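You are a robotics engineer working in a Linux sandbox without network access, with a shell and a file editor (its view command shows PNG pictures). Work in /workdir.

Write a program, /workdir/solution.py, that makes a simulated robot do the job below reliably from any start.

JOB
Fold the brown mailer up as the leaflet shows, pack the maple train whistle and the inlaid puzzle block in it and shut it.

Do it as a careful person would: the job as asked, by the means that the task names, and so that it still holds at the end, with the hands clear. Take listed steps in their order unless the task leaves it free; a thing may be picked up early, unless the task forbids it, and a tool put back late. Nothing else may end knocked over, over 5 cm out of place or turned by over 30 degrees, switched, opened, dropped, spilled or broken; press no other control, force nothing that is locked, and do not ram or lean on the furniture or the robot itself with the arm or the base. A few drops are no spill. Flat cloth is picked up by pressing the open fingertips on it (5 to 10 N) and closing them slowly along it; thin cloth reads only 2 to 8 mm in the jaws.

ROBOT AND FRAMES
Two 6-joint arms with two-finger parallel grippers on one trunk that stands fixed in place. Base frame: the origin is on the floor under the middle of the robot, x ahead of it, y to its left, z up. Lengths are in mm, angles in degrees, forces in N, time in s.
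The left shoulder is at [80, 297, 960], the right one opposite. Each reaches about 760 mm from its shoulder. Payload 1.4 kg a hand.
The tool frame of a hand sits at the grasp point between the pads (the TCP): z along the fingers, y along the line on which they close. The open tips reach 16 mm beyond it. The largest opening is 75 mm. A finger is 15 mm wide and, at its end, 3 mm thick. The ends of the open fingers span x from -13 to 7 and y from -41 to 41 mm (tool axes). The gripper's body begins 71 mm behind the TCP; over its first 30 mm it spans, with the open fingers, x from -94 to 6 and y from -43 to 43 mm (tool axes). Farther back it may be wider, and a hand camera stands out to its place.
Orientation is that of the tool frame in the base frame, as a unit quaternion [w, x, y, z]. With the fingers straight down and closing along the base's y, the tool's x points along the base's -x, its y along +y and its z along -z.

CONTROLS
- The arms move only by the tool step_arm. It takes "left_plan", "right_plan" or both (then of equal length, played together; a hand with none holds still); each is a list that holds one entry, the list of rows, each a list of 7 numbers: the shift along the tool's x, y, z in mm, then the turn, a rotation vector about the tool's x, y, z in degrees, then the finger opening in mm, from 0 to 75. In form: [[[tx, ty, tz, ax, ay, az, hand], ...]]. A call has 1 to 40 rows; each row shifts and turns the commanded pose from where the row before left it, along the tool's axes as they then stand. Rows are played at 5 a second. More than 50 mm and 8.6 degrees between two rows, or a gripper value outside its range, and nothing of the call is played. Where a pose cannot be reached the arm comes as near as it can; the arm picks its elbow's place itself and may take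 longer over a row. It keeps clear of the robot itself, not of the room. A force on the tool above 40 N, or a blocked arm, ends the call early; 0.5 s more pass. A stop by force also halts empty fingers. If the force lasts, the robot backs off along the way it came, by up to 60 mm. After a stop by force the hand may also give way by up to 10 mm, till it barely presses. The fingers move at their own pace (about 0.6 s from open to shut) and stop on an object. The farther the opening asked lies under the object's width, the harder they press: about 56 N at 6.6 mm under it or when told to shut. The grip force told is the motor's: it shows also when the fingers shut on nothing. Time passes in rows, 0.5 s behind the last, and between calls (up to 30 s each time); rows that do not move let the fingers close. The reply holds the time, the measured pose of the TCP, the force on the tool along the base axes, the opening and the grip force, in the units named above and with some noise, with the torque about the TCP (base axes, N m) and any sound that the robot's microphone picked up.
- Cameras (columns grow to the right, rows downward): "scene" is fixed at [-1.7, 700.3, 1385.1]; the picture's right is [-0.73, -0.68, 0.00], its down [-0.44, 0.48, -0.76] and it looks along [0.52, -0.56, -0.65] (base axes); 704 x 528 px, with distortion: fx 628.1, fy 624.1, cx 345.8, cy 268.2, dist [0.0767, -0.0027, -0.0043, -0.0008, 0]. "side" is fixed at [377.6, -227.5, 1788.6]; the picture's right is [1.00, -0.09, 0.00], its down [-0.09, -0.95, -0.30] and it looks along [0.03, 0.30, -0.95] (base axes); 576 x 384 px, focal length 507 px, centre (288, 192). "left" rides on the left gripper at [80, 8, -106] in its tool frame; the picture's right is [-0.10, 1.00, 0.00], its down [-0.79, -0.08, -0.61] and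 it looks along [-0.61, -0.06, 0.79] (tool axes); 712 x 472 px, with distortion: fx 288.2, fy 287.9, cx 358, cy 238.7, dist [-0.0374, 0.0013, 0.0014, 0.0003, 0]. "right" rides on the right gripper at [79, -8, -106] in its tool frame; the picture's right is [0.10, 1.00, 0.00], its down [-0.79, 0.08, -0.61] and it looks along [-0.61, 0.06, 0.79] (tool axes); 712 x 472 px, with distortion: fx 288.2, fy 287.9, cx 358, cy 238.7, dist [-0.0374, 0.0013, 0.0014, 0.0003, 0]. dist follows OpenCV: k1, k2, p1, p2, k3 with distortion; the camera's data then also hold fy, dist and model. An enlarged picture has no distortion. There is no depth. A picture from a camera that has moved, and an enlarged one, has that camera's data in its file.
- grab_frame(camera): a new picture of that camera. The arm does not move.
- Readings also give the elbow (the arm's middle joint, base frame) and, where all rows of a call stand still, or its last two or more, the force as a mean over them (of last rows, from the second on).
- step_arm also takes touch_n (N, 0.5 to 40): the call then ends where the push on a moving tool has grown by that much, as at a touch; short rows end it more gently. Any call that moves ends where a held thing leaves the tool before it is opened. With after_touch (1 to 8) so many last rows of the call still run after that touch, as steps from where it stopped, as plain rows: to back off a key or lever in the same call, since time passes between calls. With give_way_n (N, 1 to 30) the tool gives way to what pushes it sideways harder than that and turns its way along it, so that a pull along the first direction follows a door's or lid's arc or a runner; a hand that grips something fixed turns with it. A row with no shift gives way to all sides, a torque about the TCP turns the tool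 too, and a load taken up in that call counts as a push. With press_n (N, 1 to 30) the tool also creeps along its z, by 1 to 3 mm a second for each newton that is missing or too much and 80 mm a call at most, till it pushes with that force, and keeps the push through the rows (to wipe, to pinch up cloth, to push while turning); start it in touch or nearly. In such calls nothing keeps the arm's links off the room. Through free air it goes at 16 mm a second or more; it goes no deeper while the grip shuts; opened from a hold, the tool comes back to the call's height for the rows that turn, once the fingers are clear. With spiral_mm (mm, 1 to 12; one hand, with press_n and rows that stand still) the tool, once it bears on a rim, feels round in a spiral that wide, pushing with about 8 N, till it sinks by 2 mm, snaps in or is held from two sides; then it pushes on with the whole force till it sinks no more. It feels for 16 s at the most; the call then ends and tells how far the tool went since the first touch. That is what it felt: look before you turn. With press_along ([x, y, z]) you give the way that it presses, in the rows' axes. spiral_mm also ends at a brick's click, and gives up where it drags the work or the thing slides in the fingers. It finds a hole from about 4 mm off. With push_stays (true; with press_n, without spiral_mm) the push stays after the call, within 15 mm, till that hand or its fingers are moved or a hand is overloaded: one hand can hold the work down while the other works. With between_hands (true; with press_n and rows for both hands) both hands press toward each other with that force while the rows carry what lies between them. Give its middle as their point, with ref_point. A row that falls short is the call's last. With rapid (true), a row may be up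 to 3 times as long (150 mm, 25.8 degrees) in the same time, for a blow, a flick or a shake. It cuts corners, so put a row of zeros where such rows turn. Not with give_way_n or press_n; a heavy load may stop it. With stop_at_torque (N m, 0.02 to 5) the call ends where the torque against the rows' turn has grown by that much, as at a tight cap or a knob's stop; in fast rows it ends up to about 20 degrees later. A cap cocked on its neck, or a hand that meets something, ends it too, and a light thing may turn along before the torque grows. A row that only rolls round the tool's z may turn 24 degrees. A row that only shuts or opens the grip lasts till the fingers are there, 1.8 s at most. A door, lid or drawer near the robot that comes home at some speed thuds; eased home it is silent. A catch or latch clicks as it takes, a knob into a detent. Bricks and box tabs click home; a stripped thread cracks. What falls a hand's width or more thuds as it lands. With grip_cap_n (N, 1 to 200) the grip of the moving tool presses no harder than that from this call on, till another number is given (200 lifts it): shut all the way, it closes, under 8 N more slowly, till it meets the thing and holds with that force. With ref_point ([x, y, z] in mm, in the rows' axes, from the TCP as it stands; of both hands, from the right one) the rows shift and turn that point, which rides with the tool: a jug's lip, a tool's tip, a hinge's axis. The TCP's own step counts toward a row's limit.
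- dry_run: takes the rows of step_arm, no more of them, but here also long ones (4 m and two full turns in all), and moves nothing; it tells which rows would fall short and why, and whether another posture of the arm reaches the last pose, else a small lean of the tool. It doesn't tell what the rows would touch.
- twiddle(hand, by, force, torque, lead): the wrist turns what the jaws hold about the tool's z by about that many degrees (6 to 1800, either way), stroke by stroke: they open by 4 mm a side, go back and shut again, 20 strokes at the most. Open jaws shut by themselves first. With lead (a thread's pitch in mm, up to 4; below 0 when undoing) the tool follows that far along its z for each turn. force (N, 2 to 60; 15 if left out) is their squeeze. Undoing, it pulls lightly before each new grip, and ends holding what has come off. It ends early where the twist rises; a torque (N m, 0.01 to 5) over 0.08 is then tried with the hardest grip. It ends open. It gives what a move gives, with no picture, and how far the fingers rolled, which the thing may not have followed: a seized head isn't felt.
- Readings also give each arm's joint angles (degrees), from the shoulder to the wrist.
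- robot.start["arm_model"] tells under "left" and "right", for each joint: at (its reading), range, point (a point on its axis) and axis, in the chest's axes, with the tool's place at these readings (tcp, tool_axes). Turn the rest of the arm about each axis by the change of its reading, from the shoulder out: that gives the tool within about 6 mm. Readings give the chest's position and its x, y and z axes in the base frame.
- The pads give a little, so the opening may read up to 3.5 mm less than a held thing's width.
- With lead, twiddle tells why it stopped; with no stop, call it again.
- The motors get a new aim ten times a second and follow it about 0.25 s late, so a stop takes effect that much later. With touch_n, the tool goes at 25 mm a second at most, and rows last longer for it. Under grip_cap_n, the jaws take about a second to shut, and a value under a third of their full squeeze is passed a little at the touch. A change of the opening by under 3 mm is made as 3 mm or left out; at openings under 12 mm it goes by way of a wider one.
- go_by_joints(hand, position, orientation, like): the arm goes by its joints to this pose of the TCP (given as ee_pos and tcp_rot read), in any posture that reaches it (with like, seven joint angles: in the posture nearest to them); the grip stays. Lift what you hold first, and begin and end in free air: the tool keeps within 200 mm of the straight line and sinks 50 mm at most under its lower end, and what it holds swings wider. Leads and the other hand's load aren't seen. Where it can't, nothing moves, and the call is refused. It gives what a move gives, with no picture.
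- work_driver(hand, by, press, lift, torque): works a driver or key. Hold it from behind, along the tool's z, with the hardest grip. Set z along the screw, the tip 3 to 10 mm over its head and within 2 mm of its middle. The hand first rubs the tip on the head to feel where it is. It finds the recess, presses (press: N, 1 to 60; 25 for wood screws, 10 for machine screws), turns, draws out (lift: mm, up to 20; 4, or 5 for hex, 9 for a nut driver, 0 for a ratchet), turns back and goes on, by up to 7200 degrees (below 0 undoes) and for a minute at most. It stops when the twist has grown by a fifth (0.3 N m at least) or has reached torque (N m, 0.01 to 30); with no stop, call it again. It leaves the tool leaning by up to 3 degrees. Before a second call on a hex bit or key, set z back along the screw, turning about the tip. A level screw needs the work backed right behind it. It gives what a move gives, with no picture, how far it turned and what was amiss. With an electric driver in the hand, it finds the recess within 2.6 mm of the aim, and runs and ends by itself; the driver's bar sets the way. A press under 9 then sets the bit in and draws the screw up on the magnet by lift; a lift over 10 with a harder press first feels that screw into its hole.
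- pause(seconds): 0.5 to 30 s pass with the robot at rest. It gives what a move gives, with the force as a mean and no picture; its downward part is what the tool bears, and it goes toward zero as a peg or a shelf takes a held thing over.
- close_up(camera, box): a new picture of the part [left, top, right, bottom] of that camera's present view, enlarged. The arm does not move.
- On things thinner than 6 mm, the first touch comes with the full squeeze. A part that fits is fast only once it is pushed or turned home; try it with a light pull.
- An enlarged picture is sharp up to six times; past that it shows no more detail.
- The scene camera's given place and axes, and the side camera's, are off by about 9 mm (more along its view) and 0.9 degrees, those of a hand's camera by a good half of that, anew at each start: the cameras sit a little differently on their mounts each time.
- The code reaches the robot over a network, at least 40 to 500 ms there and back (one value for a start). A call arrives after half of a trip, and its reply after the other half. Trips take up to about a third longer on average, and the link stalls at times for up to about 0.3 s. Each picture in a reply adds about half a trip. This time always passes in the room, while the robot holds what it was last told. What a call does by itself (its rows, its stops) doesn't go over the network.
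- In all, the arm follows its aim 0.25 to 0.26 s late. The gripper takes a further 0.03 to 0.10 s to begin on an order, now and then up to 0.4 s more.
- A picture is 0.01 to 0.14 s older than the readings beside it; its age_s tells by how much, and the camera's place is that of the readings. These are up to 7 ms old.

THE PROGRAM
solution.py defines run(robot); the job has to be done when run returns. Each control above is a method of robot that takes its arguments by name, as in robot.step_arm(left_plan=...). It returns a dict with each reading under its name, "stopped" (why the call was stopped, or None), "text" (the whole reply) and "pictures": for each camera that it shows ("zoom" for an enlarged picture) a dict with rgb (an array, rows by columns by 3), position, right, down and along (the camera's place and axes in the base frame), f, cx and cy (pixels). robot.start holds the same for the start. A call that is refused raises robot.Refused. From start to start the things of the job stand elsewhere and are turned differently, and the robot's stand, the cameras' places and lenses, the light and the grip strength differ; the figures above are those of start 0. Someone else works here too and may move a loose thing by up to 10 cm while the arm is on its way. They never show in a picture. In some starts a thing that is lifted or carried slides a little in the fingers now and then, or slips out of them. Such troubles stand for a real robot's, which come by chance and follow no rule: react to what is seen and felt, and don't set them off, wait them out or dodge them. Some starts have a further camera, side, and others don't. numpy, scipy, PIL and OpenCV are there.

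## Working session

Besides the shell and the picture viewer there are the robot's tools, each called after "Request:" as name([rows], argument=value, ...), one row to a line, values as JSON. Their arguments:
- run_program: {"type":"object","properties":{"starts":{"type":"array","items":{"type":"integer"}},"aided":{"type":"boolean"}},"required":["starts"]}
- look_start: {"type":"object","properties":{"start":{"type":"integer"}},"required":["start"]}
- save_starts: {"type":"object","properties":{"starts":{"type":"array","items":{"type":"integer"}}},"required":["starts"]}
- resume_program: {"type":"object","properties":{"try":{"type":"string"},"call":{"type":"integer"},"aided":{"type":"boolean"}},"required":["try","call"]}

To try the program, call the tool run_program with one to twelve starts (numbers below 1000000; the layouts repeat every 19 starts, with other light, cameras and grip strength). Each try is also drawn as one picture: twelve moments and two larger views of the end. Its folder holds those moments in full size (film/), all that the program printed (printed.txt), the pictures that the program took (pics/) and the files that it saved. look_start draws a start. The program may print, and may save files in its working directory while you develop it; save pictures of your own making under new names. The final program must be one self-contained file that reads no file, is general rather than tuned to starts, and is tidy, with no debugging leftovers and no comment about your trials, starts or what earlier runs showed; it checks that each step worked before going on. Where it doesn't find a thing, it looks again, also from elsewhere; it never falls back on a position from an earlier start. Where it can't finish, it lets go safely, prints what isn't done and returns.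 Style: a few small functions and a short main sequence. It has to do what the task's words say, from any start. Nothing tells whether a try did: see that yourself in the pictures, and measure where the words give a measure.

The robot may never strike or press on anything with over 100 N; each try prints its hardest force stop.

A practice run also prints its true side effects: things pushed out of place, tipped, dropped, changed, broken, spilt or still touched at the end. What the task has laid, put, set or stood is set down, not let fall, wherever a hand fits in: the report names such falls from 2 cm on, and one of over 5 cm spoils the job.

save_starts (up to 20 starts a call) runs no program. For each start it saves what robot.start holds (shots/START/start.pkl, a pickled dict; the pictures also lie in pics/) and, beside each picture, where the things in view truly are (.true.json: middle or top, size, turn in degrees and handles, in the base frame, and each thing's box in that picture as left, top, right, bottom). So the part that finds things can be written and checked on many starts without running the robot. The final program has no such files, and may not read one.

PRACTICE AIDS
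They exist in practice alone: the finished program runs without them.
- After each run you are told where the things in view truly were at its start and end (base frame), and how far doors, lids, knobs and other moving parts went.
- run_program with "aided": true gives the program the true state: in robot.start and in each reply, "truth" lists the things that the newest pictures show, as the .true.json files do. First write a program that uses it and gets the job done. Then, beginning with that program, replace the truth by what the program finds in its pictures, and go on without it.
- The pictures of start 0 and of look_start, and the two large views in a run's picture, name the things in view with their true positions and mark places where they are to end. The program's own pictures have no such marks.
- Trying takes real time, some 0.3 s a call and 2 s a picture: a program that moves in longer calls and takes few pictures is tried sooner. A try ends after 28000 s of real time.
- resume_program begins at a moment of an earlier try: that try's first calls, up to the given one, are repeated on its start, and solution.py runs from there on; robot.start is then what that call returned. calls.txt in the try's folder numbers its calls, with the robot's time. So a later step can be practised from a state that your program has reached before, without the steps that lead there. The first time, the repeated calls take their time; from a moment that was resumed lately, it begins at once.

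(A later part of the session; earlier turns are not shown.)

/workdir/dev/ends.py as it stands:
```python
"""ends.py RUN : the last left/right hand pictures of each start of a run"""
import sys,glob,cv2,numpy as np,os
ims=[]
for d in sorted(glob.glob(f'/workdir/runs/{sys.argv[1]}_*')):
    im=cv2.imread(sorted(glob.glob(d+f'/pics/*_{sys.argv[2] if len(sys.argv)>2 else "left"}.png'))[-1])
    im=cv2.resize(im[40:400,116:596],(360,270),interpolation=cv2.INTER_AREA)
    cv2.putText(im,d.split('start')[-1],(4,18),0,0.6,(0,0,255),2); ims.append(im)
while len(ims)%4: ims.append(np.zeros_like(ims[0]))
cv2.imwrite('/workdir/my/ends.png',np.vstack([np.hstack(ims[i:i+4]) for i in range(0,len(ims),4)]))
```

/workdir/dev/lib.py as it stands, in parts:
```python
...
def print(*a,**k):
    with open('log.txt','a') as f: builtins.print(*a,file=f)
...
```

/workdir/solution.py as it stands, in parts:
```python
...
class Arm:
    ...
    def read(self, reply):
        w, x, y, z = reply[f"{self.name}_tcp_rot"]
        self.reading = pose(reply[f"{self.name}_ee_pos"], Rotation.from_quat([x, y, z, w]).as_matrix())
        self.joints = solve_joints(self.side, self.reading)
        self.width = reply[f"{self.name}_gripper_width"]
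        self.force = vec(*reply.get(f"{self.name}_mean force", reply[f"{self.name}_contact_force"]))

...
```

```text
truly, at the end (base frame, mm): brown mailer middle [385.0, 77.0, 741.0], turned -90.0 degrees; maple train whistle middle [420.0, 77.0, 751.0], turned -89.0 degrees; brown mailer inside top [389.0, 77.0, 743.0], turned -90.0 degrees; inlaid puzzle block middle [370.0, 48.0, 751.0], turned -90.0 degrees; order tray middle [405.0, -326.0, 746.0], turned -165.0 degrees; brown mailer left wall top middle [385.0, 172.0, 801.0], turned to 89.5 degrees (shut 90.0, open 0.0); brown mailer left front ear middle [352.0, 172.0, 770.0], turned to 89.5 degrees (shut 90.0, open 0.0); brown mailer left outer wall middle [385.0, 176.0, 771.0], turned to 89.5 degrees (shut 90.0, open 0.0); brown mailer left inner wall middle [385.0, 169.0, 772.0], turned to 89.8 degrees (shut 90.0, open 0.0); brown mailer left lid wing middle [385.0, 159.0, 777.0], turned to 103.2 degrees (shut 90.0, open 0.0); brown mailer left back ear middle [417.0, 172.0, 769.0], turned to 89.5 degrees (shut 90.0, open 0.0)
truly, parts that move: brown mailer right inner wall turns from 90 (shut) to 0 (open) degrees: 0 at the start, 0 to 109.7 on the way, 87.4 at the end; brown mailer left inner wall turns from 90 (shut) to 0 (open) degrees: 0 at the start, 0 to 109.2 on the way, 89.8 at the end; brown mailer right wall top turns from 90 (shut) to 0 (open) degrees: 0 at the start, 0 to 93.9 on the way, 91.9 at the end; brown mailer left wall top turns from 90 (shut) to 0 (open) degrees: 0 at the start, -0.1 to 91.4 on the way, 89.5 at the end; brown mailer left front ear turns from 90 (shut) to 0 (open) degrees: -0 at the start, -34.6 to 157.7 on the way, 89.5 at the end; brown mailer right outer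 wall turns from 90 (shut) to 0 (open) degrees: -0 at the start, -0.1 to 90.5 on the way, 89.5 at the end; brown mailer left outer wall turns from 90 (shut) to 0 (open) degrees: -0 at the start, -0 to 90.5 on the way, 89.5 at the end; brown mailer right front ear turns from 90 (shut) to 0 (open) degrees: -0 at the start, -3.1 to 159.3 on the way, 89.5 at the end
The mailer is folded, packed and shut.

start 9522: the program ran to its end; ended at 2319 s after 720 calls; force stops 0; side effects: none; picture: runs/095_start9522/film.png
truly, at the start (base frame, mm): brown mailer middle [468.0, 237.0, 741.0], turned -53.0 degrees; maple train whistle middle [461.0, -93.0, 752.0], turned -146.0 degrees; brown mailer inside top [471.0, 239.0, 743.0], turned -53.0 degrees; inlaid puzzle block middle [506.0, -168.0, 752.0], turned -153.0 degrees; brown mailer front wall middle [398.0, 183.0, 741.0], turned to 0.0 degrees (shut 90.0, open 0.0); brown mailer left front ear middle [325.0, 280.0, 741.0], turned to -0.0 degrees (shut 90.0, open 0.0); brown mailer left outer wall middle [390.0, 339.0, 741.0], turned to -0.0 degrees (shut 90.0, open 0.0); brown mailer right front ear middle [472.0, 88.0, 741.0], turned to -0.0 degrees (shut 90.0, open 0.0); brown mailer left wall top middle [370.0, 365.0, 741.0], turned to 0.0 degrees (shut 90.0, open 0.0); brown mailer left inner wall middle [351.0, 391.0, 741.0], turned to 0.0 degrees (shut 90.0, open 0.0); brown mailer right outer wall middle [546.0, 135.0, 741.0], turned to -0.0 degrees (shut 90.0, open 0.0); brown mailer left back ear middle [464.0, 386.0, 741.0], turned to 0.0 degrees (shut 90.0, open 0.0); brown mailer back wall middle [539.0, 291.0, 741.0], turned to -0.0 degrees (shut 90.0, open 0.0); brown mailer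 right wall top middle [566.0, 109.0, 741.0], turned to 0.0 degrees (shut 90.0, open 0.0); order tray middle [485.0, -132.0, 746.0], turned -149.0 degrees; brown mailer right inner wall middle [585.0, 84.0, 741.0], turned to 0.0 degrees (shut 90.0, open 0.0)
truly, at the end (base frame, mm): brown mailer middle [389.0, 102.0, 741.0], turned -88.0 degrees; maple train whistle middle [425.0, 98.0, 751.0], turned -87.0 degrees; brown mailer inside top [393.0, 102.0, 743.0], turned -88.0 degrees; inlaid puzzle block middle [371.0, 71.0, 751.0], turned -88.0 degrees; brown mailer left wall top middle [386.0, 197.0, 800.0], turned to 91.2 degrees (shut 90.0, open 0.0); brown mailer left front ear middle [353.0, 195.0, 770.0], turned to 89.5 degrees (shut 90.0, open 0.0); brown mailer left outer wall middle [386.0, 200.0, 771.0], turned to 89.5 degrees (shut 90.0, open 0.0); brown mailer left inner wall middle [386.0, 193.0, 771.0], turned to 88.1 degrees (shut 90.0, open 0.0); brown mailer left lid wing middle [386.0, 183.0, 777.0], turned to 103.2 degrees (shut 90.0, open 0.0); brown mailer left back ear middle [418.0, 198.0, 769.0], turned to 89.5 degrees (shut 90.0, open 0.0); brown mailer front wall middle [330.0, 99.0, 771.0], turned to 89.2 degrees (shut 90.0, open 0.0); brown mailer tuck flap middle [333.0, 100.0, 770.0], turned to 88.5 degrees (shut 90.0, open 0.0); brown mailer lid middle [389.0, 102.0, 798.0], turned to 91.1 degrees (shut 90.0, open 0.0)
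truly, parts that move: brown mailer front wall turns from 90 (shut) to 0 (open) degrees: 0 at the start, -1 to 137.1 on the way, 89.2 at the end; brown mailer left front ear turns from 90 (shut) to 0 (open) degrees: -0 at the start, -34.4 to 152.1 on the way, 89.5 at the end; brown mailer left outer wall turns from 90 (shut) to 0 (open) degrees: -0 at the start, -0 to 90.4 on the way, 89.5 at the end; brown mailer right front ear turns from 90 (shut) to 0 (open) degrees: -0 at the start, -3.5 to 164 on the way, 89.5 at the end; brown mailer left wall top turns from 90 (shut) to 0 (open) degrees: 0 at the start, 0 to 93 on the way, 91.2 at the end; brown mailer left inner wall turns from 90 (shut) to 0 (open) degrees: 0 at the start, 0 to 105.3 on the way, 88.1 at the end; brown mailer right outer wall turns from 90 (shut) to 0 (open) degrees: -0 at the start, -0.2 to 90.5 on the way, 89.5 at the end; brown mailer left back ear turns from 90 (shut) to 0 (open) degrees: 0 at the start, -32.5 to 150.7 on the way, 89.5 at the end
The mailer is folded, packed and shut.

start 9536: the program ran to its end; ended at 2336 s after 742 calls; force stops 0; side effects: none; picture: runs/095_start9536/film.png
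truly, at the start (base frame, mm): brown mailer middle [472.0, 242.0, 741.0], turned -129.0 degrees; maple train whistle middle [500.0, -187.0, 752.0], turned -30.0 degrees; brown mailer inside top [475.0, 240.0, 743.0], turned -129.0 degrees; inlaid puzzle block middle [547.0, -113.0, 752.0], turned -37.0 degrees; brown mailer right front ear middle [328.0, 203.0, 741.0], turned to -0.0 degrees (shut 90.0, open 0.0); brown mailer front wall middle [404.0, 298.0, 741.0], turned to 0.0 degrees (shut 90.0, open 0.0); brown mailer right outer wall middle [392.0, 143.0, 741.0], turned to -0.0 degrees (shut 90.0, open 0.0); brown mailer right wall top middle [371.0, 117.0, 741.0], turned to 0.0 degrees (shut 90.0, open 0.0); brown mailer right inner wall middle [351.0, 92.0, 741.0], turned to 0.0 degrees (shut 90.0, open 0.0); brown mailer right back ear middle [464.0, 93.0, 741.0], turned to 0.0 degrees (shut 90.0, open 0.0); brown mailer left front ear middle [481.0, 391.0, 741.0], turned to -0.0 degrees (shut 90.0, open 0.0); brown mailer back wall middle [541.0, 186.0, 741.0], turned to -0.0 degrees (shut 90.0, open 0.0); brown mailer left outer wall middle [553.0, 342.0, 741.0], turned to -0.0 degrees (shut 90.0, open 0.0); brown mailer left wall top middle [573.0, 367.0, 741.0], turned to 0.0 degrees (shut 90.0, open 0.0); brown mailer right lid wing middle [541.0, 46.0, 741.0], turned to 0.0 degrees (shut 90.0, open 0.0); brown mailer left back ear middle [616.0, 281.0, 741.0], turned to 0.0 degrees (shut 90.0, open 0.0)
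truly, at the end (base frame, mm): brown mailer middle [385.0, 62.0, 741.0], turned -88.0 degrees; maple train whistle middle [421.0, 60.0, 751.0], turned 93.0 degrees; brown mailer inside top [389.0, 62.0, 743.0], turned -88.0 degrees; inlaid puzzle block middle [372.0, 35.0, 751.0], turned 92.0 degrees; brown mailer left wall top middle [382.0, 157.0, 801.0], turned to 88.6 degrees (shut 90.0, open 0.0); brown mailer left front ear middle [348.0, 156.0, 770.0], turned to 89.5 degrees (shut 90.0, open 0.0); brown mailer left outer wall middle [381.0, 160.0, 771.0], turned to 89.5 degrees (shut 90.0, open 0.0); brown mailer left inner wall middle [382.0, 153.0, 772.0], turned to 90.7 degrees (shut 90.0, open 0.0); brown mailer left lid wing middle [382.0, 144.0, 777.0], turned to 103.2 degrees (shut 90.0, open 0.0); brown mailer left back ear middle [414.0, 158.0, 769.0], turned to 89.5 degrees (shut 90.0, open 0.0)
truly, parts that move: brown mailer right front ear turns from 90 (shut) to 0 (open) degrees: -0 at the start, -4.6 to 161.1 on the way, 89.5 at the end; brown mailer front wall turns from 90 (shut) to 0 (open) degrees: 0 at the start, -2.7 to 137.9 on the way, 89.1 at the end; brown mailer right outer wall turns from 90 (shut) to 0 (open) degrees: -0 at the start, -0.4 to 90.5 on the way, 89.5 at the end; brown mailer right wall top turns from 90 (shut) to 0 (open) degrees: 0 at the start, 0 to 93.9 on the way, 91.9 at the end; brown mailer right inner wall turns from 90 (shut) to 0 (open) degrees: 0 at the start, 0 to 111.2 on the way, 87.4 at the end; brown mailer right back ear turns from 90 (shut) to 0 (open) degrees: 0 at the start, -21.3 to 151.3 on the way, 89.5 at the end; brown mailer left front ear turns from 90 (shut) to 0 (open) degrees: -0 at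 the start, -34.8 to 155.3 on the way, 89.5 at the end; brown mailer back wall turns from 90 (shut) to 0 (open) degrees: -0 at the start, -0.3 to 145.3 on the way, 91.3 at the end
The mailer is folded, packed and shut.
```

```bash
cd /workdir; cmp solution.py dev/submitted_094.py && cmp solution.py runs/095_start9515/solution.py && echo "same file"; python3 dev/ends.py 095; python3 - <<'EOF'
import glob,cv2,numpy as np
ims=[]
for d in sorted(glob.glob('/workdir/runs/095_*')):
    f=sorted(glob.glob(d+'/film/*.png'))
    print(d[-4:], open(d+'/printed.txt').read().strip())
EOF
```

```text
same file
9502 The mailer is folded, packed and shut.
9504 The mailer is folded, packed and shut.
9507 The mailer is folded, packed and shut.
9510 The mailer is folded, packed and shut.
9515 The mailer is folded, packed and shut.
9517 The mailer is folded, packed and shut.
9518 The mailer is folded, packed and shut.
9522 The mailer is folded, packed and shut.
9524 The mailer is folded, packed and shut.
9530 The mailer is folded, packed and shut.
9532 The mailer is folded, packed and shut.
9536 The mailer is folded, packed and shut.
```

View /workdir/my/ends.png

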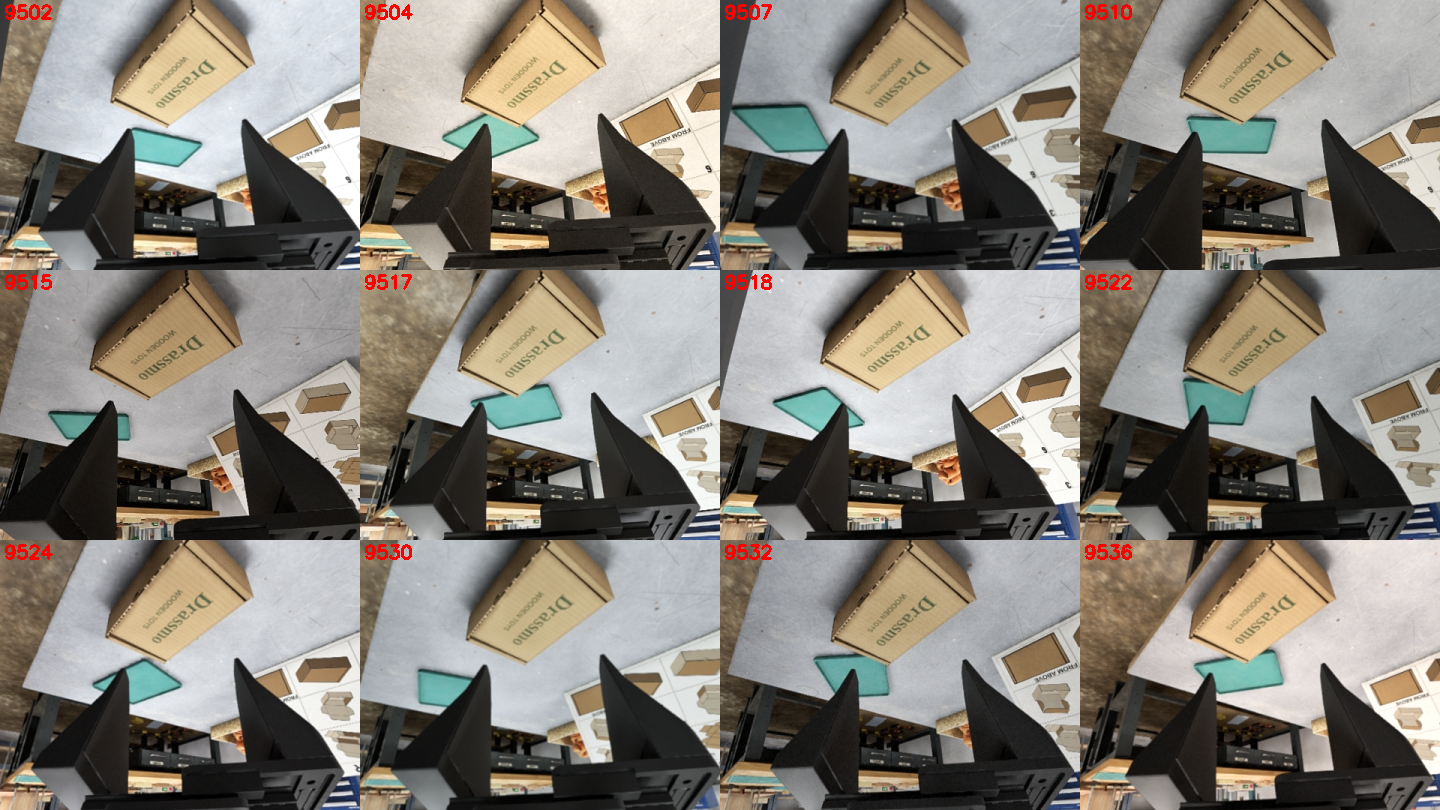

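View /workdir/runs/095_start9515/film.png

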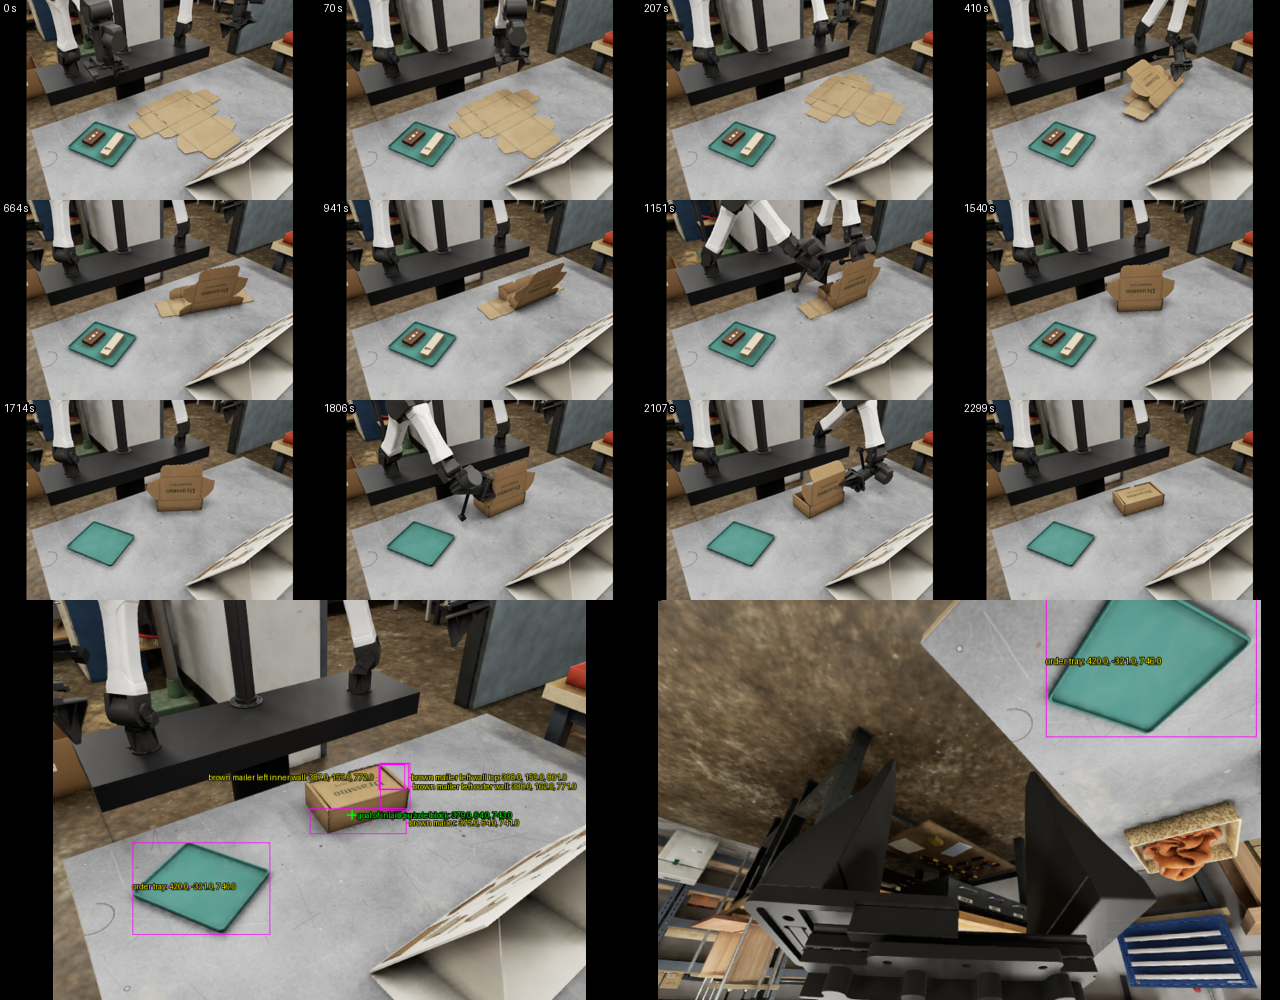

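```bash
cd /workdir; python3 - <<'EOF'
import glob,cv2,numpy as np
fs=[f for f in sorted(glob.glob('runs/095_start9515/pics/*.png')) if 'left' in f or 'right' in f]
n=len(fs); pick=[fs[i] for i in np.linspace(n-20,n-5,6).astype(int)]
print([p.split('/')[-1] for p in pick])
ims=[cv2.resize(cv2.imread(p),(474,314),interpolation=cv2.INTER_AREA) for p in pick]
cv2.imwrite('my/inside9515.png',np.vstack([np.hstack(ims[:3]),np.hstack(ims[3:])]))
EOF
echo "--- final file checks"; grep -n -E "open\(|imwrite|imread|pickle|truth|sys\.path|log\(|\.st\(|\.mark\(|TODO|start [0-9]" solution.py; grep -n -E "^(import|from) |print\(" solution.py; grep -n -i -E "trial|earlier run|debug" solution.py; tail -24 solution.py
```

```text
['549_right.png', '566_right.png', '589_left.png', '614_right.png', '644_right.png', '673_left.png']
--- final file checks
336:        red, green, blue = np.log(blurred(rgb, 0.8) + 4).transpose(2, 0, 1)
345:        down, right = np.gradient(blurred(np.log(np.maximum(self.tan, 0) + 25), 0.9))
699:    return 3 * np.log(picture.bright + 20) + np.minimum(picture.warmth, 0.2)
6:import re
7:from collections.abc import Callable
8:from contextlib import contextmanager, suppress
9:from copy import deepcopy
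10:from dataclasses import dataclass, replace
11:from functools import cache, cached_property
13:import cv2
14:import numpy as np
15:from scipy.ndimage import gaussian_filter1d, map_coordinates
16:from scipy.spatial.distance import cdist
17:from scipy.spatial.transform import Rotation
2028:        print("The mailer is folded, packed and shut.")
2030:        print(f"Stopped, because {failure}. Not done: {', '.join(to_do)}.")
STEPS = {"find the blank": get_bearings, "raise the back and front walls": raise_walls, "fold the ears in": fold_ears,
         "roll the side walls over": fold_sides, "pack the whistle and the block": pack_items,
         "bend the lid's wings and tuck": bend_flaps, "shut the lid": shut_lid}


def clear_hands(rig):
    for arm in rig.arms.values():
        if arm.holds:
            release(rig, arm)
    for arm in rig.arms.values():
        with suppress(Unfinished):
            park(rig, arm)


def run(robot):
    rig, to_do = Rig(robot), list(STEPS)
    try:
        while to_do:
            STEPS[to_do[0]](rig)
            to_do.pop(0)
        print("The mailer is folded, packed and shut.")
    except Unfinished as failure:
        print(f"Stopped, because {failure}. Not done: {', '.join(to_do)}.")
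    clear_hands(rig)
```

View /workdir/my/inside9515.png

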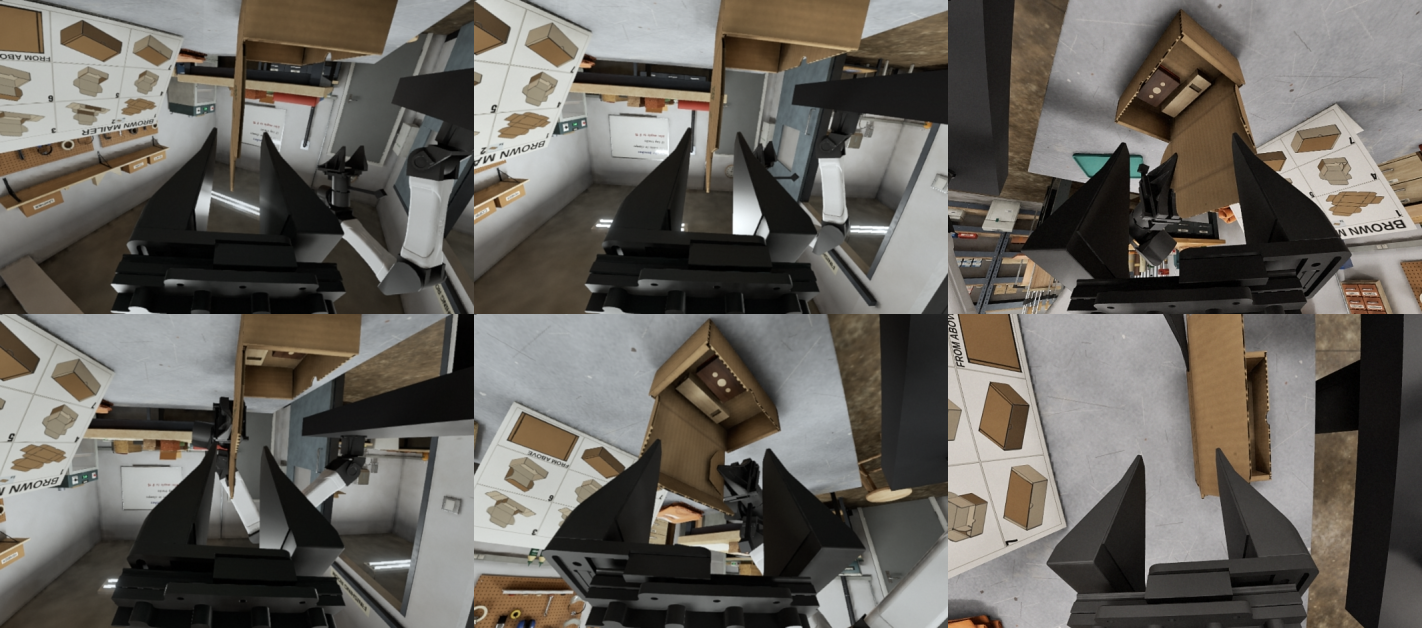

